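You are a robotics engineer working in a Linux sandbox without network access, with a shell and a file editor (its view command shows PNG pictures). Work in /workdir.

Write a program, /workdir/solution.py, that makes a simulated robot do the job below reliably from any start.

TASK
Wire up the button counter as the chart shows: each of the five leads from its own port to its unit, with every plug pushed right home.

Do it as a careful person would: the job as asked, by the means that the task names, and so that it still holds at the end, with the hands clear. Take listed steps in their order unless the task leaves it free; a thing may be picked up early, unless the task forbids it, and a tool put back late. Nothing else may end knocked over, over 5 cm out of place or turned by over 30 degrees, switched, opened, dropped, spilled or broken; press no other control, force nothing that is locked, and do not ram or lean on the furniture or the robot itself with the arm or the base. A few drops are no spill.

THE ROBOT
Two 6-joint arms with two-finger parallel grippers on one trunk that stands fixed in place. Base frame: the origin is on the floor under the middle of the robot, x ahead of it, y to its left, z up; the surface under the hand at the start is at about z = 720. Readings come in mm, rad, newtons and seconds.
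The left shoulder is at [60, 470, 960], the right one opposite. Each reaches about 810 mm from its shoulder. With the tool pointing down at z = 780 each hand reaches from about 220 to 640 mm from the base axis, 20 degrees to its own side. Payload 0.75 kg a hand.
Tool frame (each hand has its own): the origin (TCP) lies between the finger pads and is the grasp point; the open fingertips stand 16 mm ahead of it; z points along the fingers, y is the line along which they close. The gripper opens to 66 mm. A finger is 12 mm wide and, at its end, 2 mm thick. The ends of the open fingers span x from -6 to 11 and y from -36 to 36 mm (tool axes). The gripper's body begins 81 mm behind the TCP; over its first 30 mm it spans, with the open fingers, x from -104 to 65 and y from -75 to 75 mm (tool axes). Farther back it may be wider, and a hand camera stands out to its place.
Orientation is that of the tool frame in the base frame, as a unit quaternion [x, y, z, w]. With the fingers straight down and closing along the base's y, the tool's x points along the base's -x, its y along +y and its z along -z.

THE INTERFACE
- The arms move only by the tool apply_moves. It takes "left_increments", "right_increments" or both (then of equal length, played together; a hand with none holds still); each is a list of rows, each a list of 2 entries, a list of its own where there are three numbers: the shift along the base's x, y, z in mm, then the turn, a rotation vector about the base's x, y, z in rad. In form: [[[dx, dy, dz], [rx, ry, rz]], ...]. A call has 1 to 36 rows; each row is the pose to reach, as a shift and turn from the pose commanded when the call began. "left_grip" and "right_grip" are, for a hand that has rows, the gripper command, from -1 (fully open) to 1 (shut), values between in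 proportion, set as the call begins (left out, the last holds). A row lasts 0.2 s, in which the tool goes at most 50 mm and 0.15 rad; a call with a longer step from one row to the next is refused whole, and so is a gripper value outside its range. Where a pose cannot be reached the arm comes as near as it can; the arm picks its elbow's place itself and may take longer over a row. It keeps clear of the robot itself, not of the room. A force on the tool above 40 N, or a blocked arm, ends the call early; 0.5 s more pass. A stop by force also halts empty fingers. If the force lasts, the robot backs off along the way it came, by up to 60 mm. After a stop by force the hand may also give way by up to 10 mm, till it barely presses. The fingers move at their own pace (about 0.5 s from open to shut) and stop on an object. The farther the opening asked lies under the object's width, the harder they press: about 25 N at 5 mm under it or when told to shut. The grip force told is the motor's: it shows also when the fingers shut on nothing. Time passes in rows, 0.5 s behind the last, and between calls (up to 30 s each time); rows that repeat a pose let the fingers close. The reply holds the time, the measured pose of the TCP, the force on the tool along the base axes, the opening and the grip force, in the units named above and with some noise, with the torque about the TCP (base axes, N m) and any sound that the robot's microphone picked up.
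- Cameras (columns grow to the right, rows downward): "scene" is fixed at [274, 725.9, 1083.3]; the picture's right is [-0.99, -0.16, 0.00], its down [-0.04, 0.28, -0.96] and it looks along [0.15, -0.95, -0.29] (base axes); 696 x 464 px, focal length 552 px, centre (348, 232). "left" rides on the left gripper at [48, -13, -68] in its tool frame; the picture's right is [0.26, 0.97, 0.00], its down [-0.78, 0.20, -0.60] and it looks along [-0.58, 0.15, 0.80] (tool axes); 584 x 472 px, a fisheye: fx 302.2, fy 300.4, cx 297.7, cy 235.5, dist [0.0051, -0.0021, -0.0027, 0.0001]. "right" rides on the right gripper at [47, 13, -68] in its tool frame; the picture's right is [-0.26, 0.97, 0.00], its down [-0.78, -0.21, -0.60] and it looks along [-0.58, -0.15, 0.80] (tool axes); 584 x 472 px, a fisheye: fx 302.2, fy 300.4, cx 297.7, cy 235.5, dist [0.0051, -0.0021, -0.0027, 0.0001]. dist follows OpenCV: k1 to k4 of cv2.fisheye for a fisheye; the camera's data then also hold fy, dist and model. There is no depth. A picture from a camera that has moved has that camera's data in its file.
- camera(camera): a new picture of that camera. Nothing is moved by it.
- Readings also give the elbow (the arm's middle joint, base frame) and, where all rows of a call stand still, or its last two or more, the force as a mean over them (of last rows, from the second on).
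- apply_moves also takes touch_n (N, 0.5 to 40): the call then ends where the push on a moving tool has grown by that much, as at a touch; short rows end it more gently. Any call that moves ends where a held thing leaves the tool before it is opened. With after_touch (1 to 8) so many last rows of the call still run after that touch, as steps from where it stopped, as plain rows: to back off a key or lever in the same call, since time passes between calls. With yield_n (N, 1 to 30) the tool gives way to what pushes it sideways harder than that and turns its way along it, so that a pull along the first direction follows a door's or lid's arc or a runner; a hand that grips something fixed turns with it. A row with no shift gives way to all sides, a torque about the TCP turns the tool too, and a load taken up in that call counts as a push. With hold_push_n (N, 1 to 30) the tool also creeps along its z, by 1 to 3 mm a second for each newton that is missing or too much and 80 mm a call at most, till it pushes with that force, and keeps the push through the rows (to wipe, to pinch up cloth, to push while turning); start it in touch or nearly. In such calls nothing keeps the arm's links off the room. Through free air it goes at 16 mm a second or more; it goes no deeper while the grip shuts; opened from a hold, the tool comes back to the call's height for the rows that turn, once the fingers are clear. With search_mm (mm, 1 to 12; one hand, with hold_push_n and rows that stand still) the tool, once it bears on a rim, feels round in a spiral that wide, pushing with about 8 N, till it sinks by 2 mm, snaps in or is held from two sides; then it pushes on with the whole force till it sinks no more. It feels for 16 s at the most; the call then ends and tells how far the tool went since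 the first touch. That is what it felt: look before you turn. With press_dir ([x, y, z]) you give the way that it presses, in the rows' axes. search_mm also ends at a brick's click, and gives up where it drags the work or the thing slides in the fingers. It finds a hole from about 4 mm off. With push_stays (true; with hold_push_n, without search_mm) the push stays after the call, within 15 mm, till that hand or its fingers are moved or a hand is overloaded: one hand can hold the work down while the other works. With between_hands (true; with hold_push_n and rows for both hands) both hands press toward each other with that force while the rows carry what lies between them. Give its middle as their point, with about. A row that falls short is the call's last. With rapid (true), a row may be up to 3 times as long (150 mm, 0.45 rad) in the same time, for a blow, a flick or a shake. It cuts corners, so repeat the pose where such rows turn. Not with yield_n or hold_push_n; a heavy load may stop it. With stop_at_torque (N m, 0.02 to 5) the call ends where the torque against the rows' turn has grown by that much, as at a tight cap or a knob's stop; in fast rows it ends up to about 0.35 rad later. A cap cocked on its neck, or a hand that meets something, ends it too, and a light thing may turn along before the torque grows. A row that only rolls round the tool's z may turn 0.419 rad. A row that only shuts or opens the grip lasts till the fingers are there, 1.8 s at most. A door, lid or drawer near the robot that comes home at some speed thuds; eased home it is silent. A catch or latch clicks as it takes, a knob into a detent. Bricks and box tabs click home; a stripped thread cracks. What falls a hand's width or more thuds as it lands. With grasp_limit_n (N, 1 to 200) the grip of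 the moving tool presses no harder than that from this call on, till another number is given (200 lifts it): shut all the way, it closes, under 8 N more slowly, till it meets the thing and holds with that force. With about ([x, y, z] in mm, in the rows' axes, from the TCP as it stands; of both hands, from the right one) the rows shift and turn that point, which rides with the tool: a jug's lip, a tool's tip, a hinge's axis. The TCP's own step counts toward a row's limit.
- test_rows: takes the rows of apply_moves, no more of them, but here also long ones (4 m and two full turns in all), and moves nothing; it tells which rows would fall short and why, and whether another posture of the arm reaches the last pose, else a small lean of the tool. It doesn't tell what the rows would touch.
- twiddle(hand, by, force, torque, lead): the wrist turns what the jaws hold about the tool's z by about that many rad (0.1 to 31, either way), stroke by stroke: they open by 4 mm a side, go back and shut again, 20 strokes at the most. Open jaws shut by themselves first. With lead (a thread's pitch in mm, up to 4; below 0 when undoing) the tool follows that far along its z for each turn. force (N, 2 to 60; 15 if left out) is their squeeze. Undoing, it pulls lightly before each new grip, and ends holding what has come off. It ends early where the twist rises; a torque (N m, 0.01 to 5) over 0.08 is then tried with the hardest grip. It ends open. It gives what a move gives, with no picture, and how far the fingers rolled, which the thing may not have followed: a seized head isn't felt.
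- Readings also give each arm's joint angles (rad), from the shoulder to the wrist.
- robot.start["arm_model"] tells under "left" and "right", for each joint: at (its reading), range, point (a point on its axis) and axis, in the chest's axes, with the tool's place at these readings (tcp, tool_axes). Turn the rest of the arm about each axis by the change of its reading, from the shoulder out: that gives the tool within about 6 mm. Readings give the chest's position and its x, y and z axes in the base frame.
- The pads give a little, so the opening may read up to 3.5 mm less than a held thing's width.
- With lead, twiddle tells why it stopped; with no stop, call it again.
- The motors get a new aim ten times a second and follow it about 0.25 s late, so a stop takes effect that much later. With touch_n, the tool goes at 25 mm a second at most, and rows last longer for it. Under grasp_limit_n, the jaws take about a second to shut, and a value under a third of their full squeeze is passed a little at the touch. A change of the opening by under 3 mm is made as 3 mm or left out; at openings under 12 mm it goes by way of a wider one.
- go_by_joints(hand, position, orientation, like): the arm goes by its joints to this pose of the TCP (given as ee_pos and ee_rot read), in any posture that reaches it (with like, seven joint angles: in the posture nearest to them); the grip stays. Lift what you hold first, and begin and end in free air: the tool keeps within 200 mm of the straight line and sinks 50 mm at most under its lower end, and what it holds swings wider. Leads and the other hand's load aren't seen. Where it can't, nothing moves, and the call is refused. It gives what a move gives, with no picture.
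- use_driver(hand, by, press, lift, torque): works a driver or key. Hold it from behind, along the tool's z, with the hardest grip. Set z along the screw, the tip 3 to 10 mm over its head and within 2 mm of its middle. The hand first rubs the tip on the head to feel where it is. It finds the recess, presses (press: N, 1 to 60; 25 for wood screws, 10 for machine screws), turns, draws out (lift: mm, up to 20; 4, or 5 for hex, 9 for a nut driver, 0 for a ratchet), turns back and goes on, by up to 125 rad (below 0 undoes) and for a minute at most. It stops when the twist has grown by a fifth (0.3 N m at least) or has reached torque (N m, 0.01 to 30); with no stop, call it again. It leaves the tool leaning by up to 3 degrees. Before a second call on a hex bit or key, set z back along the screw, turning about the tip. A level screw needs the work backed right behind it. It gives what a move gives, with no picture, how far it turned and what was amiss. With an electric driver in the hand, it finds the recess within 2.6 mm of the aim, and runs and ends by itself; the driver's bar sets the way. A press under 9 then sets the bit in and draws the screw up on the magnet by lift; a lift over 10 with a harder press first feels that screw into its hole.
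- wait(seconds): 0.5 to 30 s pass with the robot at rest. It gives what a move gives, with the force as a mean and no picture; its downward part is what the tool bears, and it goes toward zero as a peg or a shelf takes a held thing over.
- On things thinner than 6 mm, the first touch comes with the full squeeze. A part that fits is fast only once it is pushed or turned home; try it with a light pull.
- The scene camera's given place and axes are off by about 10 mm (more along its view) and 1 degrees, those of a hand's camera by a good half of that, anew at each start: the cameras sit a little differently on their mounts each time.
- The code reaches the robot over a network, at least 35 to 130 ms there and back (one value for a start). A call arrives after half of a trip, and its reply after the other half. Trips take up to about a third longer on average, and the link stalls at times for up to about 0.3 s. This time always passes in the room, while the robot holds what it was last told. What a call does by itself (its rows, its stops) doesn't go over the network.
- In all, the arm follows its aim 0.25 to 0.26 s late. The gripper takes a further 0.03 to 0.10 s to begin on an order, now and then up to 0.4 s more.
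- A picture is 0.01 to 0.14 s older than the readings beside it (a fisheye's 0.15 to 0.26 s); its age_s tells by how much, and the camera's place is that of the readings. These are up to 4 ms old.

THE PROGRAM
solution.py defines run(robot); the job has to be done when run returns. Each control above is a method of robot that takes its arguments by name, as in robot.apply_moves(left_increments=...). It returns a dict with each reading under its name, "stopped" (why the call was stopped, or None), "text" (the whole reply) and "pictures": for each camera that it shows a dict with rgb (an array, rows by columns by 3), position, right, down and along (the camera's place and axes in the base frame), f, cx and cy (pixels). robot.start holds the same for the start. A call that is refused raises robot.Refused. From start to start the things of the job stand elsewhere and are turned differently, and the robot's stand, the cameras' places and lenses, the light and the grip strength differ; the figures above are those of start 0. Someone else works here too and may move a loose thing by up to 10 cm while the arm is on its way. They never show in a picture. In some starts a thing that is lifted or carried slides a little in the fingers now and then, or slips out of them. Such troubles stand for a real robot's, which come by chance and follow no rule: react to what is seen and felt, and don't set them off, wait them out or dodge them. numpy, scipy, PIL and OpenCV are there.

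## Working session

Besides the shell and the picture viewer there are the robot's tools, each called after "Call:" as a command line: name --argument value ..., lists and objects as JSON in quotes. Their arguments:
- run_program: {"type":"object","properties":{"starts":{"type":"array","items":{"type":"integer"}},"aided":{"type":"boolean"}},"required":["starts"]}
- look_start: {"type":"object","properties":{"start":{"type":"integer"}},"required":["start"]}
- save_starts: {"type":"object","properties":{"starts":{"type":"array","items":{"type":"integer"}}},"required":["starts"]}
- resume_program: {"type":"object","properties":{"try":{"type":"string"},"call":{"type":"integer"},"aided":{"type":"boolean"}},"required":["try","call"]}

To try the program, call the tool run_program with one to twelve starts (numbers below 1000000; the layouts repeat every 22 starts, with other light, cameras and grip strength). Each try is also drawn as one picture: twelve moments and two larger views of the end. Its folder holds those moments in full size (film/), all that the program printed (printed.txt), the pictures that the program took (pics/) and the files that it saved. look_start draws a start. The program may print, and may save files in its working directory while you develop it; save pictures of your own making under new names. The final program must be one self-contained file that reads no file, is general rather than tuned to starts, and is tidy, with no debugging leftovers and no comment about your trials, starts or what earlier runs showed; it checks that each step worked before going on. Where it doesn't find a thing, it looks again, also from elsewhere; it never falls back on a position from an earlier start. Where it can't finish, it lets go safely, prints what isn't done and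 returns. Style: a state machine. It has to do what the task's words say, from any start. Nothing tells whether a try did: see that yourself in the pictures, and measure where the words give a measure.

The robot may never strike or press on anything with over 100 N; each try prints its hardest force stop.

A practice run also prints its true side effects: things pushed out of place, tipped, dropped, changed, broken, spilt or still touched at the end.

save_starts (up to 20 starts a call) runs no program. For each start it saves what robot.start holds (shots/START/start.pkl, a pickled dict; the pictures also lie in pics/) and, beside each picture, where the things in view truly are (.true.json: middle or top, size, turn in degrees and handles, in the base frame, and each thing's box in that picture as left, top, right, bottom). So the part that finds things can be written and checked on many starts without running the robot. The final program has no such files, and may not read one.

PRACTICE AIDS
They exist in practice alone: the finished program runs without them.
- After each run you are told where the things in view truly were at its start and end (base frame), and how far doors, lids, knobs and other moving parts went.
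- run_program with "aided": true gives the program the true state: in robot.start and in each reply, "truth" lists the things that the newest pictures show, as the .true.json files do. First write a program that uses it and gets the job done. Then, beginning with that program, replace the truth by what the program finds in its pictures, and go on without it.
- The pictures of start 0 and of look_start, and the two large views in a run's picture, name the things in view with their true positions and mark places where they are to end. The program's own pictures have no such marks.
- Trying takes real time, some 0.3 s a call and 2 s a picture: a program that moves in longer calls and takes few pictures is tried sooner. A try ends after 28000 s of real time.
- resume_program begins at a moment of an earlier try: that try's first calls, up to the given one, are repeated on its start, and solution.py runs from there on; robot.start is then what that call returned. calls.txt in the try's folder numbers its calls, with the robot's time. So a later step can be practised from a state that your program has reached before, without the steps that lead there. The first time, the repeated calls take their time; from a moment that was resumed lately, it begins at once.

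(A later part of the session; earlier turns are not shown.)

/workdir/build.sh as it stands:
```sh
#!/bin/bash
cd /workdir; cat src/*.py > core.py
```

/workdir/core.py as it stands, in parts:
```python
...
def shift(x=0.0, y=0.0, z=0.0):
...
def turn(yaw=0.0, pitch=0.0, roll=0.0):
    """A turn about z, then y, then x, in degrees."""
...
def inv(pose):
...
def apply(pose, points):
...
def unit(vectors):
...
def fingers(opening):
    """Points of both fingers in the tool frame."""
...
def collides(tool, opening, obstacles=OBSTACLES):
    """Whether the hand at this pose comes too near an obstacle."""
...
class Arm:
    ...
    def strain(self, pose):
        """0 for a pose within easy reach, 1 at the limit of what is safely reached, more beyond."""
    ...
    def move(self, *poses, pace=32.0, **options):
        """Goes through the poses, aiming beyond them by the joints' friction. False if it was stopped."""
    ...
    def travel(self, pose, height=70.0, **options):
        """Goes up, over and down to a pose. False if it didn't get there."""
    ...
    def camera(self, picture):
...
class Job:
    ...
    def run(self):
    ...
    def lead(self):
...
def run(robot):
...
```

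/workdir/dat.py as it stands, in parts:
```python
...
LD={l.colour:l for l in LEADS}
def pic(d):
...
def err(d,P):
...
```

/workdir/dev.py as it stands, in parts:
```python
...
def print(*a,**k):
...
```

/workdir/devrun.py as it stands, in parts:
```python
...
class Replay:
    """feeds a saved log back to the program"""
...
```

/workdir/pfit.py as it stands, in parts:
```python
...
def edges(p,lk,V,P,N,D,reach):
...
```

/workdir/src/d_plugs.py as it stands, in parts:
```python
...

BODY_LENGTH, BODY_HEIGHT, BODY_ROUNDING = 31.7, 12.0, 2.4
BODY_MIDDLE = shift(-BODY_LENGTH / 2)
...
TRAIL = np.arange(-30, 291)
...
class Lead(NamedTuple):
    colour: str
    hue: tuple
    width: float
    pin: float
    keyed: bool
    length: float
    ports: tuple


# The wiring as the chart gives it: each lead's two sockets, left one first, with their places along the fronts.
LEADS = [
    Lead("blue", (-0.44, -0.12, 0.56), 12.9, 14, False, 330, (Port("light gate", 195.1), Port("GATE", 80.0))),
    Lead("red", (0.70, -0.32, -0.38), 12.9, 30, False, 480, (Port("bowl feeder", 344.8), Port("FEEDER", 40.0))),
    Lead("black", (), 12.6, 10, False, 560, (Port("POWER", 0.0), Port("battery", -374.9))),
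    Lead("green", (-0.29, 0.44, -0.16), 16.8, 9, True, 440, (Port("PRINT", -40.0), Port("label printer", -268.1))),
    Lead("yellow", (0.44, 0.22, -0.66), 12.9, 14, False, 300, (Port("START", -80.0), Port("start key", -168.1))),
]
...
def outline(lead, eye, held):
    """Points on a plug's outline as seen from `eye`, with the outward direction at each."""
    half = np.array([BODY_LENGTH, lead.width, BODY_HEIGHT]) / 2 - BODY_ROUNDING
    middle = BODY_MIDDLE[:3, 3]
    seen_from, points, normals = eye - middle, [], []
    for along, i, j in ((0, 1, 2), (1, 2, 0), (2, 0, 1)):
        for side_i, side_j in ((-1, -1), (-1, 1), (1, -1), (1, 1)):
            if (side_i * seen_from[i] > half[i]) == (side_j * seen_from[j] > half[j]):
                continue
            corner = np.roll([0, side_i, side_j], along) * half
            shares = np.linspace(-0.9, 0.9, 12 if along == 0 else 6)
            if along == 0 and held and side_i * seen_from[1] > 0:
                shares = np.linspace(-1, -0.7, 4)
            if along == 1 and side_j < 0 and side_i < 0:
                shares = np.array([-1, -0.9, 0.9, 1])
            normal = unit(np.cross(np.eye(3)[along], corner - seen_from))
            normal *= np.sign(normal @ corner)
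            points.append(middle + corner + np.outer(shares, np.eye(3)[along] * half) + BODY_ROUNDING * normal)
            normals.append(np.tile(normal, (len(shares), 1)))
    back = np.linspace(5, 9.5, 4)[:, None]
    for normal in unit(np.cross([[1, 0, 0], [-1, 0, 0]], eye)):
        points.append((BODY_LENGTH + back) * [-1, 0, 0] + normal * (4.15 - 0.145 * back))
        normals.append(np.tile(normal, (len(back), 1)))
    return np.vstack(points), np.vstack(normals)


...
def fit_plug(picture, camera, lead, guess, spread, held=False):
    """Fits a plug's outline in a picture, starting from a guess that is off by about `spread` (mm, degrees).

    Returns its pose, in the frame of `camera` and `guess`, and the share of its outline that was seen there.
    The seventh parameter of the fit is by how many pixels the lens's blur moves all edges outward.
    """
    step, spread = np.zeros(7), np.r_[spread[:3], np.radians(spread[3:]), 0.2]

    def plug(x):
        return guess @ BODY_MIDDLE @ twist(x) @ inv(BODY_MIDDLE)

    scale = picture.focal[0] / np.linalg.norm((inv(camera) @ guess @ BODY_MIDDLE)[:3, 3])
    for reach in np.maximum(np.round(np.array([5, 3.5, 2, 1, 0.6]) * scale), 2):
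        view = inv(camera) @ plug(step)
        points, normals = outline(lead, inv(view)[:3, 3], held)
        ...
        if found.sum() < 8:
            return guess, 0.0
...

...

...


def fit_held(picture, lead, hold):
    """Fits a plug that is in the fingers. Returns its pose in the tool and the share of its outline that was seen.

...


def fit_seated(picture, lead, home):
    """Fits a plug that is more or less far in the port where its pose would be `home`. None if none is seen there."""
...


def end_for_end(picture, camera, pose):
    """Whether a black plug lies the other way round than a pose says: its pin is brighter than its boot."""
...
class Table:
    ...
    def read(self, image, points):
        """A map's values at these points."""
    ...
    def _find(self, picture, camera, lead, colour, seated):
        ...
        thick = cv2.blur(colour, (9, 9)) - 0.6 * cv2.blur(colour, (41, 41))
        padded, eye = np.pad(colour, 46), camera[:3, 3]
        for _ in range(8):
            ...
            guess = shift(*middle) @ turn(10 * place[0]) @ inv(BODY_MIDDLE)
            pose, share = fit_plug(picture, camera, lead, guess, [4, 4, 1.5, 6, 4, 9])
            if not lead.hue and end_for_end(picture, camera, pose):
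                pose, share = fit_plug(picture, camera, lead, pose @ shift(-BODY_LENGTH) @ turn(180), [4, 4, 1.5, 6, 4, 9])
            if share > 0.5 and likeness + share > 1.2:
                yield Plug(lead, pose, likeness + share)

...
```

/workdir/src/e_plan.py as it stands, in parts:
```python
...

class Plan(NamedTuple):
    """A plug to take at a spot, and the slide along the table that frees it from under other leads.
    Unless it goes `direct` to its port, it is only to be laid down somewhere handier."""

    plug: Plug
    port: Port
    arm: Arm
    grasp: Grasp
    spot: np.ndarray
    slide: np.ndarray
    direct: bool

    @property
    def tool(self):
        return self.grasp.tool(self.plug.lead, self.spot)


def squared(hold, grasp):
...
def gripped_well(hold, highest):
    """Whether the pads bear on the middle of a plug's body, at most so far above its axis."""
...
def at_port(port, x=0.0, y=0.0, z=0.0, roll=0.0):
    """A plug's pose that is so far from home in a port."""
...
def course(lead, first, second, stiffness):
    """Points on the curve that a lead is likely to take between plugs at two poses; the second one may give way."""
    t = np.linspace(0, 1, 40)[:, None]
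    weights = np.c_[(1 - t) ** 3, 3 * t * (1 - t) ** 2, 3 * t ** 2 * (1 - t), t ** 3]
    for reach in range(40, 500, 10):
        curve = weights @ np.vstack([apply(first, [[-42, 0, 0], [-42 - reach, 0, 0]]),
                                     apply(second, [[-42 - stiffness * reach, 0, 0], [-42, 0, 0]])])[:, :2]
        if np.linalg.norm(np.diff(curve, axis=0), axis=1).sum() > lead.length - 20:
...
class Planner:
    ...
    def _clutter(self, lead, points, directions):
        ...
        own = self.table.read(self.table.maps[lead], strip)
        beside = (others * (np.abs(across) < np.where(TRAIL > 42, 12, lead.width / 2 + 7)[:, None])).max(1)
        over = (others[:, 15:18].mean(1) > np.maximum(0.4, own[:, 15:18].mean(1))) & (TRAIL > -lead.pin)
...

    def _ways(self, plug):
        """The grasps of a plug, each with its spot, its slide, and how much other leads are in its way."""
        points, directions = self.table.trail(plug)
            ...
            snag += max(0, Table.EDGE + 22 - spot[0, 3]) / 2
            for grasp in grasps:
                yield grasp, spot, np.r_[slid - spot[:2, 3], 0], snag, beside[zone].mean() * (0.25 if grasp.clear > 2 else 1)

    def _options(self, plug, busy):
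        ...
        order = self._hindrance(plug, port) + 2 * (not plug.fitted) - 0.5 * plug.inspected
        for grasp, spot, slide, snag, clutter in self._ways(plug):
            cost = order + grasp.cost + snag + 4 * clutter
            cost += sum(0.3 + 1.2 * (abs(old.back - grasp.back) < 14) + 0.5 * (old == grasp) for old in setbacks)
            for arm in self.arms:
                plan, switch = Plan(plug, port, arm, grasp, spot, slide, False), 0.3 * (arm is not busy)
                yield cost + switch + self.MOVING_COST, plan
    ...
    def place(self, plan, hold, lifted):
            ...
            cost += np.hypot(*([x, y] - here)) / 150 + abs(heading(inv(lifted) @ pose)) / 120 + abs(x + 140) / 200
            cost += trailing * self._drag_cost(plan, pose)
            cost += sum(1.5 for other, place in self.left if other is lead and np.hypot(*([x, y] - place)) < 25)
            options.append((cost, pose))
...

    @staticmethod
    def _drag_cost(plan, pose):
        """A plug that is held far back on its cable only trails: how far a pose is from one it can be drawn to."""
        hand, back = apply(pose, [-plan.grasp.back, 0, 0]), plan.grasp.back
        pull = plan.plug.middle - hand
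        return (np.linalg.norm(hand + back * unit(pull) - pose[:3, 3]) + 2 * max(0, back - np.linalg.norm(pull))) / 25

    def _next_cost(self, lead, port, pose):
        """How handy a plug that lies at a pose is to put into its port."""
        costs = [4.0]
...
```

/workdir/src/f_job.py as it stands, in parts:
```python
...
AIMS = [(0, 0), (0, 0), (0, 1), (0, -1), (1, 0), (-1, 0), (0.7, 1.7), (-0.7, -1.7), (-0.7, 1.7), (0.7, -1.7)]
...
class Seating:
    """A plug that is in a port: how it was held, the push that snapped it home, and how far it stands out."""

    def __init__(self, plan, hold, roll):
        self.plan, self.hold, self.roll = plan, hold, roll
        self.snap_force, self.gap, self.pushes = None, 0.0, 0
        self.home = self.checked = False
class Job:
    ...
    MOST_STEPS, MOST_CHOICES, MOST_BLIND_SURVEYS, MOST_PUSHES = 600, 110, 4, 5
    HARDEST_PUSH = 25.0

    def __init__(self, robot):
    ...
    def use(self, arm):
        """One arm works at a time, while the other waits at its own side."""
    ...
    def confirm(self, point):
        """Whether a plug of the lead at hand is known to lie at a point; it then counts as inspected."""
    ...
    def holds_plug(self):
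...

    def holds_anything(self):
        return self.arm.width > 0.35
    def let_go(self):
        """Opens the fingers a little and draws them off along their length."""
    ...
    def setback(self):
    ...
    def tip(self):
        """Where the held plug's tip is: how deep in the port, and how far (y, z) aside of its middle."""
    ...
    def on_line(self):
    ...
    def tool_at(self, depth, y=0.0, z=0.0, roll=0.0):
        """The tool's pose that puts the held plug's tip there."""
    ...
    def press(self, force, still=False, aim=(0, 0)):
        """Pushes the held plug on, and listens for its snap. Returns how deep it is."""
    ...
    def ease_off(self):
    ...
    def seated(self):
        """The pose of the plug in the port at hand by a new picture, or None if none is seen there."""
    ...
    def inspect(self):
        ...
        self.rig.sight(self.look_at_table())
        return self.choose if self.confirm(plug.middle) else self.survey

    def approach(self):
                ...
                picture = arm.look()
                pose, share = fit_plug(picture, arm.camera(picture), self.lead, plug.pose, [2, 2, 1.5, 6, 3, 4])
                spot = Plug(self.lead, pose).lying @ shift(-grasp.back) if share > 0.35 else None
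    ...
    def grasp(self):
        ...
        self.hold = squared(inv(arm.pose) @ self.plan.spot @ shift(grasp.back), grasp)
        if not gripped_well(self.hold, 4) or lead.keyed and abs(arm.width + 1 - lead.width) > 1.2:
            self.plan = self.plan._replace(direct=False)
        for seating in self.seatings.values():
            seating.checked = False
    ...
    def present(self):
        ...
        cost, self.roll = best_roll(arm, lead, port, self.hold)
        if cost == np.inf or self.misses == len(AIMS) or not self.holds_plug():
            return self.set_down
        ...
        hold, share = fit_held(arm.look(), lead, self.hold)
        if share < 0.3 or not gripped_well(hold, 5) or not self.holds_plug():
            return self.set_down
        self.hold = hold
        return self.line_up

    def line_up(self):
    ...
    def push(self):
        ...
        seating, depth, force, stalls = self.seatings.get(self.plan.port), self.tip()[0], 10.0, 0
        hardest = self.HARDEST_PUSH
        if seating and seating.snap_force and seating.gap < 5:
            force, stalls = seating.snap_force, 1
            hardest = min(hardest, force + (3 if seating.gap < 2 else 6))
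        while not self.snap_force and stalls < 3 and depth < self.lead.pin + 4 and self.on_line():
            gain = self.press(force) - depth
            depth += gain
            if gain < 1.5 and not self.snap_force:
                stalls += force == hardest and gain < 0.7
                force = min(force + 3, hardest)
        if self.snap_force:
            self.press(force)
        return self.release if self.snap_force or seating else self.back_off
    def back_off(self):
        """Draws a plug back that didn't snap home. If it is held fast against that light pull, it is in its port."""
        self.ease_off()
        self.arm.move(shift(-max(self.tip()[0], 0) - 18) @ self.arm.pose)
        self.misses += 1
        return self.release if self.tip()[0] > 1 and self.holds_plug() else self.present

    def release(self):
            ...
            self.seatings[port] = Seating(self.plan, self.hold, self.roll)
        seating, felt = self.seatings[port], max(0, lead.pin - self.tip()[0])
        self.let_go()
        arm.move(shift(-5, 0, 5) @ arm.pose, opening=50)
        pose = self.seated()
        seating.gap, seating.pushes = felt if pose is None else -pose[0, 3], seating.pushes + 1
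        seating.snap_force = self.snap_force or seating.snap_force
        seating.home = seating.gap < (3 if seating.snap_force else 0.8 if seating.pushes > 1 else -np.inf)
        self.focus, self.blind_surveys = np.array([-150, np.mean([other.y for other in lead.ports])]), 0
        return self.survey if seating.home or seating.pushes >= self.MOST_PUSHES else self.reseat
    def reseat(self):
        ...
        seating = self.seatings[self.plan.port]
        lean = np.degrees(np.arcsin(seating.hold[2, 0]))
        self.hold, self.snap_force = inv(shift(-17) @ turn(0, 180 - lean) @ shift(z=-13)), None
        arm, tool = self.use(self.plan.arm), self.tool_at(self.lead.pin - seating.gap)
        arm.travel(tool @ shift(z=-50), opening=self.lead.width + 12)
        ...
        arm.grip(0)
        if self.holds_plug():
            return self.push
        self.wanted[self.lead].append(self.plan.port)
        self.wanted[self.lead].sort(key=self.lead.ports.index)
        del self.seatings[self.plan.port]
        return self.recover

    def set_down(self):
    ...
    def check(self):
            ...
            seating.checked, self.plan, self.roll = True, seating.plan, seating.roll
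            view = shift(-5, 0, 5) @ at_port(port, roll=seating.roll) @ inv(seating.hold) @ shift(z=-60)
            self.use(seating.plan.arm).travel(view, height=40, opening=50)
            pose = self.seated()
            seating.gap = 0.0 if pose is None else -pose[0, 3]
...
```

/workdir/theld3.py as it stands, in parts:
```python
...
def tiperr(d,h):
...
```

```bash
cd /workdir && python - <<'E'
import re
p='src/d_plugs.py'; s=open(p).read()
s=s.replace('''    ports: tuple


# The wiring''','''    ports: tuple
    height: float = BODY_HEIGHT

    @property
    def on_side(self):
        """The same lead with the shape that its plug has when it lies on its side."""
        return self._replace(width=self.height, height=self.width)


# The wiring''')
s=s.replace("half = np.array([BODY_LENGTH, lead.width, BODY_HEIGHT]) / 2 - BODY_ROUNDING","half = np.array([BODY_LENGTH, lead.width, lead.height]) / 2 - BODY_ROUNDING")
s=s.replace("np.r_[spread[:3], np.radians(spread[3:]), 0.2]","np.r_[spread[:3], np.radians(spread[3:]), 0.6 if held else 0.2]")
a=s.index('def fit_held'); b=s.index('def fit_seated')
s=s[:a]+'''def fit_lying(picture, camera, lead, guess, spread):
    """Fits a plug on the table. A flat, keyed one may have been rolled over by the twist in its cable."""
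    fits = [fit_plug(picture, camera, lead, guess, spread)]
    if lead.keyed and fits[0][1] < 0.7:
        for shape, roll in ((lead.on_side, 0), (lead, -40), (lead, 40)):
            fits.append(fit_plug(picture, camera, shape, guess @ turn(0, 0, roll), spread))
    return max(fits, key=lambda fit: fit[1])


def fit_held(picture, lead, hold):
    """Fits a plug that is in the fingers. Returns its pose in the tool and the share of its outline that was seen.

    The opening tells whether it is held on its side, flat or by its edges. A plug that doesn't fit
    where it is expected is sought where it may have slid or tilted to.
    """
    arm, hold = picture.arm, unrolled(hold)
    shape = lead.on_side if arm.width < BODY_HEIGHT - 0.55 else lead
    rolls, give = ((0,), 1) if arm.width < shape.width else ((-35, 35), 12)
    best, most = hold, 0.0
    for slip, pitch in product((0, -7, 7), (0, -15, 15)):
        for roll in rolls:
            guess = hold @ BODY_MIDDLE @ shift(slip) @ turn(0, pitch, roll) @ inv(BODY_MIDDLE)
            pose, share = fit_plug(picture, arm.seat, shape, guess, [1.5, 1.2, 1.2, give, 3, 1], held=True)
            if share > most + (0.08 if slip or pitch else 0) and abs(pose[1, 3]) < 4.5:
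                best, most = pose, share
        if most > (0.72 if lead.hue else 0.55):
            break
    return best if lead.keyed and give > 1 else unrolled(best), most


def unrolled(hold):
    """A plug's pose in the tool as if it lay flat against the pads."""
    return hold @ turn(0, 0, np.degrees(np.arctan2(hold[1, 2], hold[1, 1])))


'''+s[b:]
s=s.replace('''            pose, share = fit_plug(picture, camera, lead, guess, [4, 4, 1.5, 6, 4, 9])
            if not lead.hue and end_for_end(picture, camera, pose):
                pose, share = fit_plug(picture, camera, lead, pose @ shift(-BODY_LENGTH) @ turn(180), [4, 4, 1.5, 6, 4, 9])
''','''            pose, share = fit_lying(picture, camera, lead, guess, spread)
            if not lead.hue and end_for_end(picture, camera, pose):
                pose, share = fit_lying(picture, camera, lead, pose @ shift(-BODY_LENGTH) @ turn(180), spread)
''').replace("padded, eye = np.pad(colour, 46), camera[:3, 3]","padded, eye, spread = np.pad(colour, 46), camera[:3, 3], [4, 4, 1.5, 6, 4, 9]")
open(p,'w').write(s)
E
./build.sh; cat > theld4.py <<'E'
from theld3 import *
V={'now':fit_held,'d':V['d']}
R={k:[] for k in V}; ok=[]
for d in H:
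    p=pic(d); l=LD[d['lead']]
    if not np.abs(err(d,d['pose']@d['hold'])[:3]).max()<10 or (d['run'],d['n'])==('025_start2',321): continue
    ok.append(d)
    for k,f in V.items(): h,s=f(p,l,d['hold']); R[k].append(np.r_[tiperr(d,h),s,h[1,3]])
np.set_printoptions(precision=2)
for k in V:
    a=np.array(R[k]); r=np.hypot(a[:,1],a[:,2]); print('%6s'%k,len(a),'mean',a.mean(0),'std',a.std(0),'>1.5: %d >2.2: %d >3: %d'%((r>1.5).sum(),(r>2.2).sum(),(r>3).sum()))
for i,d in enumerate(ok):
    if max(np.hypot(R[k][i][1],R[k][i][2]) for k in V)>2 or R['now'][i][3]<.5: print(d['run'],d['n'],d['lead'],d['width'],d['side'],*[R[k][i] for k in V])
E
time python theld4.py
```

```text
   now 225 mean [ 0.14  0.1  -0.54  0.79  0.13] std [1.03 0.64 0.74 0.1  0.93] >1.5: 38 >2.2: 7 >3: 0
     d 225 mean [ 0.16  0.11 -0.56  0.78  0.13] std [1.09 0.65 0.75 0.11 0.93] >1.5: 41 >2.2: 7 >3: 0
023_start3 165 blue 12.0 left [ 3.53  2.17 -0.31  0.76  2.99] [ 3.53  2.17 -0.31  0.76  2.99]
024_start0 292 blue 16.3 left [ 2.77  1.19 -2.47  0.72  0.26] [3.69 1.97 0.54 0.41 0.41]
024_start1 51 yellow 12.0 right [0.23 1.27 1.95 0.83 1.14] [0.23 1.27 1.95 0.83 1.14]
024_start1 212 red 11.0 left [ 1.49 -0.15  1.02  0.83  2.05] [ 4.94 -0.15 -2.8   0.48  1.95]
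024_start4 273 red 11.9 left [-0.78  1.5  -1.95  0.89  0.96] [-0.78  1.5  -1.95  0.89  0.96]
025_start10 60 blue 11.9 right [ 1.2  -0.37 -2.11  0.74 -0.24] [ 1.2  -0.37 -2.11  0.74 -0.24]
025_start10 133 red 11.9 right [ 0.36  1.09 -1.76  0.8  -0.03] [ 0.36  1.09 -1.76  0.8  -0.03]
025_start10 197 black 12.4 right [-1.82  0.8   0.96  0.46 -0.  ] [-1.82  0.8   0.96  0.46 -0.  ]
025_start10 471 green 15.8 right [-0.92 -0.02 -2.06  0.85  0.15] [-0.92 -0.02 -2.06  0.85  0.15]
025_start2 48 red 12.0 right [ 1.61  2.02 -0.81  0.91 -0.45] [ 1.61  2.02 -0.81  0.91 -0.45]
025_start2 133 yellow 12.5 right [ 0.19  2.4  -0.22  0.59 -0.44] [ 0.19  2.4  -0.22  0.59 -0.44]
026_start10 60 blue 11.9 right [ 0.61  0.61 -2.01  0.76 -0.07] [ 0.61  0.61 -2.01  0.76 -0.07]
026_start10 212 red 12.4 left [ 0.8   1.48 -1.73  0.52 -0.15] [ 0.8   1.48 -1.73  0.52 -0.15]
026_start10 345 green 16.0 right [-0.74 -0.23 -2.12  0.8   0.08] [-0.74 -0.23 -2.12  0.8   0.08]
026_start12 577 green 15.8 right [ 0.38 -0.23 -1.86  0.91 -0.79] [-0.54  0.06  2.01  0.41 -0.63]
026_start15 199 yellow 11.9 right [-2.04  1.17 -2.01  0.83  0.94] [-2.04  1.17 -2.01  0.83  0.94]
026_start15 393 yellow 10.8 right [-0.22  0.82 -1.77  0.89  0.52] [-0.22  0.85 -1.93  0.67  0.55]
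026_start16 131 red 11.8 left [-2.34  0.36 -2.21  0.76  0.09] [-2.34  0.36 -2.21  0.76  0.09]
real	0m16.413s
user	0m15.389s
sys	0m1.085s
```

```bash
cd /workdir && cat >> theld4.py <<'E'
a=np.array(R['now'])
for c in LD:
  for side in('left','right'):
    m=np.array([d['lead']==c and d['side']==side for d in ok])
    if m.sum(): print(c,side,m.sum(),a[m].mean(0),a[m].std(0))
E
python theld4.py | tail -10; grep -h "gre(" runs/02[56]_*/brief.txt | grep -v " move" | grep " h\." | sed 's/ i//g' | cut -c1-250
```

```text
026_start15 199 yellow 11.9 right [-2.04  1.17 -2.01  0.83  0.94] [-2.04  1.17 -2.01  0.83  0.94]
026_start15 393 yellow 10.8 right [-0.22  0.82 -1.77  0.89  0.52] [-0.22  0.85 -1.93  0.67  0.55]
026_start16 131 red 11.8 left [-2.34  0.36 -2.21  0.76  0.09] [-2.34  0.36 -2.21  0.76  0.09]
blue left 24 [ 0.44  0.41 -0.59  0.83  0.76] [1.17 0.78 0.71 0.07 1.14]
blue right 22 [ 0.55  0.34 -0.62  0.82 -0.06] [0.88 0.44 0.77 0.06 0.88]
red left 21 [ 0.61  0.29 -0.49  0.8   0.77] [1.3  0.86 0.89 0.08 1.02]
red right 24 [ 0.39  0.39 -0.74  0.83 -0.16] [0.73 0.5  0.58 0.08 0.83]
black right 47 [-0.33 -0.03 -0.38  0.65  0.08] [1.08 0.46 0.67 0.06 0.73]
green right 43 [-0.09 -0.2  -0.6   0.88 -0.07] [0.79 0.52 0.73 0.06 0.83]
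yellow right 44 [ 0.14 -0.01 -0.5   0.81 -0.03] [0.89 0.65 0.8  0.07 0.81]
 124 gre(-90,108,73) r(15,26)>PRINT: w15.9 h.91 4:1 7:2 8:2 11:4 14:5 10:5 13:5 16:8* 16:9 gap0.3/0.2
 205 gre(-110,-403,-104) r(15,18)>label p: w16.1 h.89 4:1 7:3 8:4 11:5 10:5 13:7 13:9* 13:9 gap0.5/0.2 INSPECT-FAIL
 129 gre(-139,59,99) r(15,18)>PRINT: w15.8 h.96 4:2 7:4 8:5 10:5 13:6 16:8 19:9* 19:10 gap-0.7/0.2
 232 gre(-170,-440,-86) r(15,18)>label p: w16.0 h.89 4:2 7:4 8:5 10:6 10:9* 10:10 gap-0.4/0.2
 389 gre(-140,-241,-80) r(15,11)>label p: w15.8 h.83 4:2 7:3 8:5 10:5 13:6 16:8* 16:9 gap-0.2/0.2
 458 gre(-202,27,77) r(15,18)>PRINT: w15.8 h.87 4:1 7:3 8:4 11:6 10:6 13:6 16:9* 16:10 gap-0.4/0.2 INSPECT-FAIL
 236 gre(-120,-270,-95) r(15,18)>label p: w16.1 h.93 4:2 7:4 8:5 10:6 10:6 13:9* 13:9 gap-0.6/0.2
 502 gre(-140,73,72) r(15,18)>PRINT: w16.1 h.89 4:2 7:4 8:4 11:8 10:8* 10:9 gap-0.6/0.2 INSPECT-FAIL
 110 gre(-199,-385,-94) r(15,11)>label p: w15.9 h.85 4:2 7:3 8:4 11:5 10:7 10:9* 10:9 gap-0.4/0.2
 149 gre(-159,118,83) r(15,18)>PRINT: w15.9 h.93 4:2 7:4 8:5 10:8* 10:9 gap-0.6/0.2
 287 gre(-131,-323,-110) r(11,11)>label p: w15.8 h.85 4:1 7:2 8:4 11:7 10:9* 10:9 gap-0.2/0.2
 475 gre(-201,112,120) r(15,18)>PRINT: w15.8 h.76 4:2 7:3 8:4 11:9* 10:9 gap-0.5/0.2
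 160 gre(-205,-273,-94) r(15,11)>label p: w16.1 h.78 4:2 7:3 8:3 11:4 14:5 10:5 13:5 16:6 19:9* 19:9 gap-0.2/0.2
 332 gre(-197,135,104) r(11,26)>PRINT: w16.0 h.83 4:2 7:3 8:4 11:5 10:6 13:6 16:7 19:7 22:7 25:8 25:9 25:16 <366 stoppedn row 4 (right hand): the held > BACK_OFF SET_DOWN RECOVER
1419 gre(-159,0,31) r(15,18)>PRINT: w15.8 h.87 4:0 7:1 8:3 11:5 10:5 13:6 16:7 19:9* 19:10 gap-0.6/0.2
 297 gre(-201,102,103) r(15,18)>PRINT: w15.8 h.93 4:1 7:2 8:4 11:6 10:6 13:9* 13:10 gap-0.7/0.2
 369 gre(-129,-397,-73) r(15,11)>label p: w15.8 h.91 4:0 7:1 8:1 BACK_OFF h.91 4:0 7:1 8:1 BACK_OFF h.93 4:0 7:0 8:0 BACK_OFF h.93 4:0 7:0 8:1 BACK_OFF h.91 4:2 7:3 8:4 11:9* 10:9 gap-0.2/0.2
 387 gre(-117,-280,-97) r(15,18)>label p: w15.8 h.93 4:1 7:2 8:3 11:5 10:5 13:7 13:9* 13:9 gap-0.4/0.2
 564 gre(-209,116,118) r(15,18,-10,0,0.7)>PRINT: w15.8 h.89 4:2 7:3 8:4 11:6 10:7 13:9* 13:10 gap-1.4/0.2
  68 gre(-131,97,92) r(15,18)>PRINT: w15.9 h.96 4:1 7:2 8:2 11:6 10:7* 10:8 gap0.5/0.2
 270 gre(-122,-285,-72) r(15,18)>label p: w15.9 h.87 4:1 7:2 8:3 11:7* 10:8 gap0.5/0.2
 343 gre(-129,-391,-102) r(15,18)>label p: w15.8 h.89 4:2 7:3 8:4 11:5 10:5 13:5 16:6 19:9* 19:10 gap-0.4/0.2
 458 gre(-168,-300,90) r(15,18)>PRINT: w15.9 h.80 4:1 7:1 8:4 11:6 10:7 13:9* 13:10 gap-0.3/0.2
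 291 gre(-114,-294,-96) r(15,11)>label p: w15.7 h.89 4:2 7:2 8:4 11:7 10:9* 10:9 gap-0.2/0.2
 147 gre(-124,-303,-99) r(15,11)>label p: w15.9 h.85 4:2 7:4 8:5 10:9* 10:9 gap0.2/0.2
 188 gre(-56,139,73) r(15,26,-10,0,0.7)>PRINT: w15.9 h.83 4:3 7:4 8:5 10:7 10:9* 10:10 gap-0.3/0.2
 147 gre(-125,-320,-101) r(15,18)>label p: w15.8 h.91 4:1 7:2 8:4 11:6 10:8* 10:9 gap-0.1/0.2
 436 gre(-201,111,103) r(15,34)>PRINT: w16.0 h.83 4:2 7:3 8:4 11:5 10:5 13:9* 13:9 gap-0.7/0.2 CHOOSE-FAIL INSPECT-FAIL INSPECT-FAIL
 256 gre(-266,199,126) r(15,18,-10,0,0.7)>PRINT: w16.1 h.76 4:1 7:1 8:1 BACK_OFF h.83 4:1 7:1 8:1 BACK_OFF h.80 4:1 7:1 8:1 BACK_OFF h.89 4:2 7:4 8:4 11:6 10:6 13:6 16:9* 16:10 gap-0.7/0.2
 443 gre(-146,-234,-98) r(15,11)>label p: w15.9 h.89 4:1 7:3 8:3 11:4 14:5 10:5 13:8* 13:9 gap-0.4/0.2
```

```bash
cd /workdir; awk '$1>=332 && $1<=372 {p=1} $1>372 && $1 ~ /^[0-9]+$/ {p=0} p' runs/026_start10/log.txt | cut -c1-200 | head -40; echo; grep -h "present  -> line_up w 1[56]" runs/02[56]_*/log.txt | sed 's/.*pads//' | tr '\n' ' '
```

```text
 332 choose   -> approach green [-201, 151, -41, 104, 1, -3] 1.97 right (11, 26, 0, 0, 0.7) PRINT direct slide [  5. -19.] err [0.5, -0.9, -1.5, 0.0, 1.2]
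 332 approach -> grasp 
      shut 16.0 26.8
 335 grasp    -> lift w 16.0/26 err [ 1.8 -0.   0.  -0.7 -0. ] roll 0 pads [-12.2   0.    1.5]
 339 lift     -> present 
      held share 0.83 moved [-0.6 -0.1 -3.1  0.5  0.6  0. ]
 343 present  -> line_up w 16.0/27 err [-0.2 -0.1 -2.3 -0.4  0.2] roll 0 pads [-11.6   0.2   4.4]
 345 line_up  -> enter 
      F 4s [ 1.6 -0.9  0.8] err [ 0.8  0.2 -1.6 -0.1  0.2] [-7.1 -3.7  0.7]  
      F 7s [ 3.4 -0.8  1.4] err [ 0.6 -0.7 -1.1 -0.1 -5. ] [-9.6 -5.1 -0.7]  
      F 8s [ 3.8 -0.6  1.2] err [ 1.  -0.6 -1.2 -0.1 -4.7] [-12.1  -5.    3.5]  
      F 11w [ 5.4 -0.3  1.5] err [ 1.6 -0.2 -1.   0.7 -6.1] [-13.8  -3.5   1.7]  
 352 enter    -> push 
      F 10w [5.6 0.1 1.6] err [ 0.8  0.2 -1.8  0.8 -5.8] [-15.7  -5.    2.1]  
      F 13w [5.7 0.2 1.5] err [ 0.9  0.3 -1.8  0.6 -5.6] [-19.7  -4.1   4.1]  
      F 16w [6.6 0.2 1.6] err [ 0.8  0.2 -0.9  1.  -6. ] [-15.9  -0.2   1.3]  
      F 19w [6.8 0.2 1.6] err [ 1.  -0.6 -0.8  0.6 -5.8] [-22.2  -1.8   2. ]  
      F 22w [ 7.  -0.2  1.8] err [ 1.2 -1.  -1.6  0.6 -5.8] [-28.4  -5.    2.6]  
      F 25w [7.9 0.1 2. ] err [ 2.1  0.3 -1.5  0.6 -6.9] [-32.9  -7.2   1. ]  
      F 25w [ 8.8 -0.   2.2] err [ 3.   0.1 -1.3  0.8 -6.9] [-31.1  -4.1   1.4]  
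      F 25w [16.3 -0.1  5.6] err [ 9.5 -0.1  2.7  1.  -5.8] [-25.4  -2.   -0.6]  
 356 push     -> back_off 
      call 366 miss 3.7 [-44.8 -37.2  22.2] [ 0.3  0.4 -1.2]  stopped in row 4 (right hand): the held thing left the tool; the commanded pose  
 364 back_off -> present 
 366 present  -> set_down w 0.0/22 err [-26.1  -0.2   3.4   7.3   0.5] roll 0 pads [-11.6   0.2   4.4]
 366 set_down -> recover 
 366 recover  -> survey 
      call 369 miss 9.1 [-147.2  -55.3  217.3] [ 1.6  0.2 -2. ]   
 368 survey   -> choose blu(-104,255,43) red(-172,-114,-108) gre(-156,-48,73)?!

 [-18.4   1.    1.4]  [-17.1   1.2  -0.2]  [-15.6  -1.1  -0.5]  [-18.   -1.2  -0.3]  [-17.9   0.    1.5]  [-16.6   0.1   3.5]  [-17.1   0.4   1. ]  [-20.9   0.6  -0.5]  [-16.1   0.5   1. ]  [-18.7  -1.3   1.9]  [-16.3  -1.3   2.1]  [-15.   -0.1   0.7]  [-17.1  -0.   -2.3]  [-15.3   0.    1.4]  [-11.6   0.2   4.4]  [-16.7  -0.    2.2]  [-15.9  -0.3   0.7]  [-17.   -0.7   0.2]  [-16.9  -0.7   0.2]  [-16.8  -0.7   0.1]  [-16.8  -0.7   0.1]  [-16.7  -0.8   0.2]  [-15.9   0.4  -0.6]  [-16.8   0.5  -1.2]  [-16.4   0.1   1.2]  [-17.9  -0.5   0.6]  [-17.3   0.3   0.5]  [-15.4   0.3   2. ]  [-16.3  -0.4  -0.2]  [-18.4  -0.7  -0.3]  [-20.8  -0.6   0.4]  [-17.3  -0.5  -0.5]  [-15.1  -0.3   4.2]  [-20.3   1.9   1.1]  [-20.2   1.9   1.2]  [-20.1   1.8   1.2]  [-20.    1.8   1. ]  [-15.7   1.2  -0.8] 
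```

```bash
cd /workdir && python - <<'E'
def edit(p,*pairs):
    s=open(p).read()
    for a,b in pairs:
        assert s.count(a)==1,(p,a,s.count(a)); s=s.replace(a,b)
    open(p,'w').write(s)
edit('src/e_plan.py',
('''class Plan(NamedTuple):
    """A plug to take at a spot, and the slide along the table that frees it from under other leads.
    Unless it goes `direct` to its port, it is only to be laid down somewhere handier."""

    plug: Plug
    port: Port
    arm: Arm
    grasp: Grasp
    spot: np.ndarray
    slide: np.ndarray
    direct: bool
''','''class Plan(NamedTuple):
    """A plug to take at a spot, and the slide along the table that frees it from under other leads.

    Its cable is likely to stay at the `pivot`, so much `tail` behind the boot. Unless the plug
    goes `direct` to its port, it is only to be laid down somewhere handier.
    """

    plug: Plug
    port: Port
    grasp: Grasp
    spot: np.ndarray
    slide: np.ndarray
    pivot: np.ndarray
    tail: float
    arm: Arm = None
    direct: bool = False
'''),
('''    def _ways(self, plug):
        """The grasps of a plug, each with its spot, its slide, and how much other leads are in its way."""''',
'''    def _ways(self, plug, port):
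        """The ways to take a plug, each with the risk that it snags and how much other leads lie beside the grasp."""'''),
('''            for grasp in grasps:
                yield grasp, spot, np.r_[slid - spot[:2, 3], 0], snag, beside[zone].mean() * (0.25 if grasp.clear > 2 else 1)
''','''            slide, pivot = np.r_[slid - spot[:2, 3], 0], min(back + np.clip(behind, 100, 190), TRAIL[-1])
            for grasp in grasps:
                plan = Plan(plug, port, grasp, spot, slide, points[pivot - TRAIL[0]], pivot - BOOT_END)
                yield plan, snag, beside[zone].mean() * (0.25 if grasp.clear > 2 else 1)
'''),
('''        for grasp, spot, slide, snag, clutter in self._ways(plug):
            cost = order + grasp.cost + snag + 4 * clutter
''','''        for way, snag, clutter in self._ways(plug, port):
            grasp = way.grasp
            cost = order + grasp.cost + snag + 4 * clutter
'''),
("plan, switch = Plan(plug, port, arm, grasp, spot, slide, False), 0.3 * (arm is not busy)","plan, switch = way._replace(arm=arm), 0.3 * (arm is not busy)"),
("            cost += trailing * self._drag_cost(plan, pose)\n","            cost += trailing * self._drag_cost(plan, pose) + (1 - trailing) * self._kink_cost(plan, pose)\n"),
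('''    def _next_cost(self''','''    @staticmethod
    def _kink_cost(plan, pose):
        """A cable that is pushed back or sharply bent rears up and rolls its plug over, which is bad for a keyed one."""
        chord = apply(pose, [-BOOT_END, 0, 0])[:2] - plan.pivot
        bend = np.degrees(np.arccos(unit(chord) @ pose[:2, 0]))
        cost = max(0, bend - 25) / 30 + max(0, 0.9 * plan.tail - np.linalg.norm(chord)) / 40
        return cost * (1 if plan.plug.lead.keyed else 0.3)

    def _next_cost(self'''),
('''np.vstack([apply(first, [[-42, 0, 0], [-42 - reach, 0, 0]]),
                                     apply(second, [[-42 - stiffness * reach, 0, 0], [-42, 0, 0]])])[:, :2]''',
'''np.vstack([apply(first, np.outer([0, reach], ahead) + boot),
                                     apply(second, np.outer([stiffness * reach, 0], ahead) + boot)])[:, :2]'''),
('''    t = np.linspace(0, 1, 40)[:, None]
''','''    t, ahead, boot = np.linspace(0, 1, 40)[:, None], [-1, 0, 0], [-BOOT_END, 0, 0]
'''),
("np.where(TRAIL > 42, 12,","np.where(TRAIL > BOOT_END, 12,"),
)
s=open('src/e_plan.py').read().replace('ahead) + boot','back) + boot').replace('t, ahead, boot =','t, back, boot ='); open('src/e_plan.py','w').write(s)
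edit('src/d_plugs.py',("BODY_LENGTH, BODY_HEIGHT, BODY_ROUNDING = 31.7, 12.0, 2.4","BODY_LENGTH, BODY_HEIGHT, BODY_ROUNDING, BOOT_END = 31.7, 12.0, 2.4, 42"))
edit('src/f_job.py',
('''        return self.choose if self.confirm(plug.middle) else self.survey
''','''        if self.confirm(plug.middle):
            return self.choose
        self.setback()
        return self.survey
'''),
("pose, share = fit_plug(picture, arm.camera(picture), self.lead, plug.pose, [2, 2, 1.5, 6, 3, 4])","pose, share = fit_lying(picture, arm.camera(picture), self.lead, plug.pose, [2, 2, 1.5, 6, 3, 4])"),
('''        if not gripped_well(self.hold, 4) or lead.keyed and abs(arm.width + 1 - lead.width) > 1.2:
            self.plan = self.plan._replace(direct=False)
''','''        alone = self.plan.direct or arm.width < lead.width - 0.4 and not (grasp.by_cable or grasp.flip)
        self.plan = self.plan._replace(direct=alone and self.holds_upright() and gripped_well(self.hold, 4))
'''),
('''    def holds_anything(self):''','''    def holds_upright(self):
        """Whether a plug is held, and a keyed one not on its side."""
        return self.arm.width > self.lead.width - 3

    def holds_anything(self):'''),
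('''        if cost == np.inf or self.misses == len(AIMS) or not self.holds_plug():''','''        if cost == np.inf or self.misses == len(AIMS) or not self.holds_upright():'''),
('''        if share < 0.3 or not gripped_well(hold, 5) or not self.holds_plug():
            return self.set_down
        self.hold = hold
        return self.line_up
''','''        if share < 0.3 or not self.holds_upright():
            return self.set_down
        self.hold = hold
        fit = gripped_well(hold, 5) and arm.strain(self.tool_at(lead.pin)) < 1.2
        return self.line_up if fit and not collides(self.tool_at(lead.pin - 4), lead.width) else self.set_down
'''),
('''        hardest = self.HARDEST_PUSH
        if seating and seating.snap_force and seating.gap < 5:
            force, stalls = seating.snap_force, 1
            hardest = min(hardest, force + (3 if seating.gap < 2 else 6))
        while not self.snap_force and stalls < 3 and depth < self.lead.pin + 4 and self.on_line():
            gain = self.press(force) - depth
            depth += gain
            if gain < 1.5 and not self.snap_force:
                stalls += force == hardest and gain < 0.7
                force = min(force + 3, hardest)
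''','''        hardest = self.HARDEST_PUSH
        if seating and seating.snap_force and seating.gap < 5:
            force, stalls = seating.snap_force, 1
            hardest = min(hardest, force + (3 if seating.gap < 2 else 6))
        while not self.snap_force and stalls < 3 and depth < self.lead.pin + 4 and self.on_line():
            gain = self.press(force) - depth
            depth += gain
            if gain < 1.5 and not self.snap_force:
                limit = hardest if seating or depth > self.lead.pin - 7 else self.HARDEST_AT_RIM
                stalls += force >= limit and gain < 0.7
                force = min(force + 3, limit)
'''),
("    HARDEST_PUSH = 25.0\n","    HARDEST_PUSH, HARDEST_AT_RIM = 25.0, 16.0\n"),
('''        """Draws a plug back that didn't snap home. If it is held fast against that light pull, it is in its port."""
        self.ease_off()
        self.arm.move(shift(-max(self.tip()[0], 0) - 18) @ self.arm.pose)
        self.misses += 1
        return self.release if self.tip()[0] > 1 and self.holds_plug() else self.present
''','''        """Draws a plug back that didn't snap home. One that resists this or has left the fingers may be in its port."""
        self.ease_off()
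        if self.holds_plug():
            self.arm.move(shift(-max(self.tip()[0], 0) - 18) @ self.arm.pose)
        self.misses += 1
        return self.present if self.tip()[0] < 1 and self.holds_plug() else self.release
'''),
('''        seating, felt = self.seatings[port], max(0, lead.pin - self.tip()[0])
        self.let_go()
        arm.move(shift(-5, 0, 5) @ arm.pose, opening=50)
        pose = self.seated()
        seating.gap, seating.pushes = felt if pose is None else -pose[0, 3], seating.pushes + 1
        seating.snap_force = self.snap_force or seating.snap_force
        seating.home = seating.gap < (3 if seating.snap_force else 0.8 if seating.pushes > 1 else -np.inf)
''','''        seating, held, felt = self.seatings[port], self.holds_plug(), np.clip(lead.pin - self.tip()[0], 0, lead.pin)
        self.let_go()
        arm.move(seating.view, opening=50)
        pose = self.seated()
        if pose is None and not held and seating.pushes:
            self.wanted[lead] = [other for other in lead.ports if other is port or other in self.wanted[lead]]
            del self.seatings[port]
            return self.recover
        seating.gap, seating.pushes = felt if pose is None else -pose[0, 3], seating.pushes + 1
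        seating.snap_force = self.snap_force or seating.snap_force
        near = 3 if seating.snap_force else 0.8 if seating.pushes > 1 else -np.inf
        seating.home = seating.gap < near and (held or pose is not None)
'''),
('''        if self.holds_plug():
            return self.push
        self.wanted[self.lead].append(self.plan.port)
        self.wanted[self.lead].sort(key=self.lead.ports.index)
        del self.seatings[self.plan.port]
        return self.recover
''','''        return self.push if self.holds_plug() else self.release
'''),
('''        lean = np.degrees(np.arcsin(seating.hold[2, 0]))
        self.hold, self.snap_force = inv(shift(-17) @ turn(0, 180 - lean) @ shift(z=-13)), None
''','''        self.hold, self.snap_force = seating.hold, None
'''),
('''    """A plug that is in a port: how it was held, the push that snapped it home, and how far it stands out."""

    def __init__(self, plan, hold, roll):
        self.plan, self.hold, self.roll = plan, hold, roll
''','''    """A plug that is in a port: how to hold it, where to see it, the push that snapped it, and how far it stands out."""

    def __init__(self, plan, hold, roll):
        lean = np.degrees(np.arcsin(hold[2, 0]))
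        self.plan, self.hold, self.roll = plan, inv(shift(-17) @ turn(0, 180 - lean) @ shift(z=-13)), roll
        self.view = shift(-5, 0, 5) @ at_port(plan.port, roll=roll) @ inv(self.hold) @ shift(z=-60)
'''),
('''            view = shift(-5, 0, 5) @ at_port(port, roll=seating.roll) @ inv(seating.hold) @ shift(z=-60)
            self.use(seating.plan.arm).travel(view, height=40, opening=50)
''','''            self.use(seating.plan.arm).travel(seating.view, height=40, opening=50)
'''),
)
E
./build.sh; python -c "import core"; awk 'length>120{print FILENAME": "FNR": "length}' src/*.py; cat tplan.py | head -40
```

```text
src/b_board.py: 12: 122
src/b_board.py: 17: 122
src/b_board.py: 21: 122
src/b_board.py: 24: 121
src/d_plugs.py: 335: 121
src/e_plan.py: 264: 121
src/f_job.py: 24: 121
import sys,json,glob,time
from reach import *
for s in map(int,sys.argv[1:]):
    rig=mk(s); t=json.load(open(glob.glob(f'shots/{s}/**/*scene*.true.json',recursive=True)[0])); t=t if isinstance(t,list) else t['things']
    O=np.array([546.7 if max(x['centre'][0] for x in t)>480 else 496.7,-50,765.5]); rig.board_offset=np.r_[O[:2]-[520,-70],0,0]
    tb=Table(); W={l:list(l.ports) for l in LEADS}; pl=Planner(rig.arms,tb,W)
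    for l in LEADS:
        for P in plugs(t,O,l.colour):
            tb.plugs=[Plug(l,P,2)]; t0=time.time(); p=pl.choose(rig.arms[0]); t1=time.time()
            x=''
            if p and not p.port: x=show(pl.place(p,inv(p.grasp.tool(p.plug))@P))[:4]
            print(s,l.colour,show(P)[:4],p and (p.arm.side,tuple(p.grasp),p.port and p.port.name),x,'%.1f %.1f'%(t1-t0,time.time()-t1))
```

```bash
cd /workdir && cp core.py cores/core_027.py && cat solution.py && python - <<'E'
import core, devsol
from devrun import *
# smoke test: replay as far as the calls agree
import os; os.makedirs('tmp/smoke',exist_ok=True); os.chdir('tmp/smoke')
r=Replay('026_start21')
devsol.run(r,most=200)
print(open('brief.txt').read()[-900:])
E
```

```text
import sys; sys.path.insert(0,'/workdir')
from devsol import run
 i
  35 yel(-80,60,82) r(15,26)>START: w12.0 h.74 4:2 7:4 8:8 10:11 10:14* 10:14 gap-0.4/-0.3 i
  68 red(-254,343,93) l(15,18)>bowl fe: w12.0 h.74 4:35 BACK_OFF
~~~~^^^^^^^^^^^^^^^^^^^^^^^^^^^^^^^^^^^^^^^^^^^^^^^^
  File "/workdir/devrun.py", line 13, in call
    s.n+=1; rep=f(**k); s.note(rep); pickle.dump((name,k,rep),s.out)
                ~^^^^^
  File "/workdir/devrun.py", line 32, in call
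    s.n+=1; assert s.L[s.n][0]==name,(s.n,name,s.L[s.n][0]); return s.L[s.n][2]
                   ^^^^^^^^^^^^^^^^^
AssertionError: (98, 'apply_moves', 'camera')

END calls 98 cpu 18 wall 16 missing ['light gate', 'GATE', 'bowl feeder', 'FEEDER', 'POWER', 'battery', 'PRINT', 'label printer', 'start key']
```

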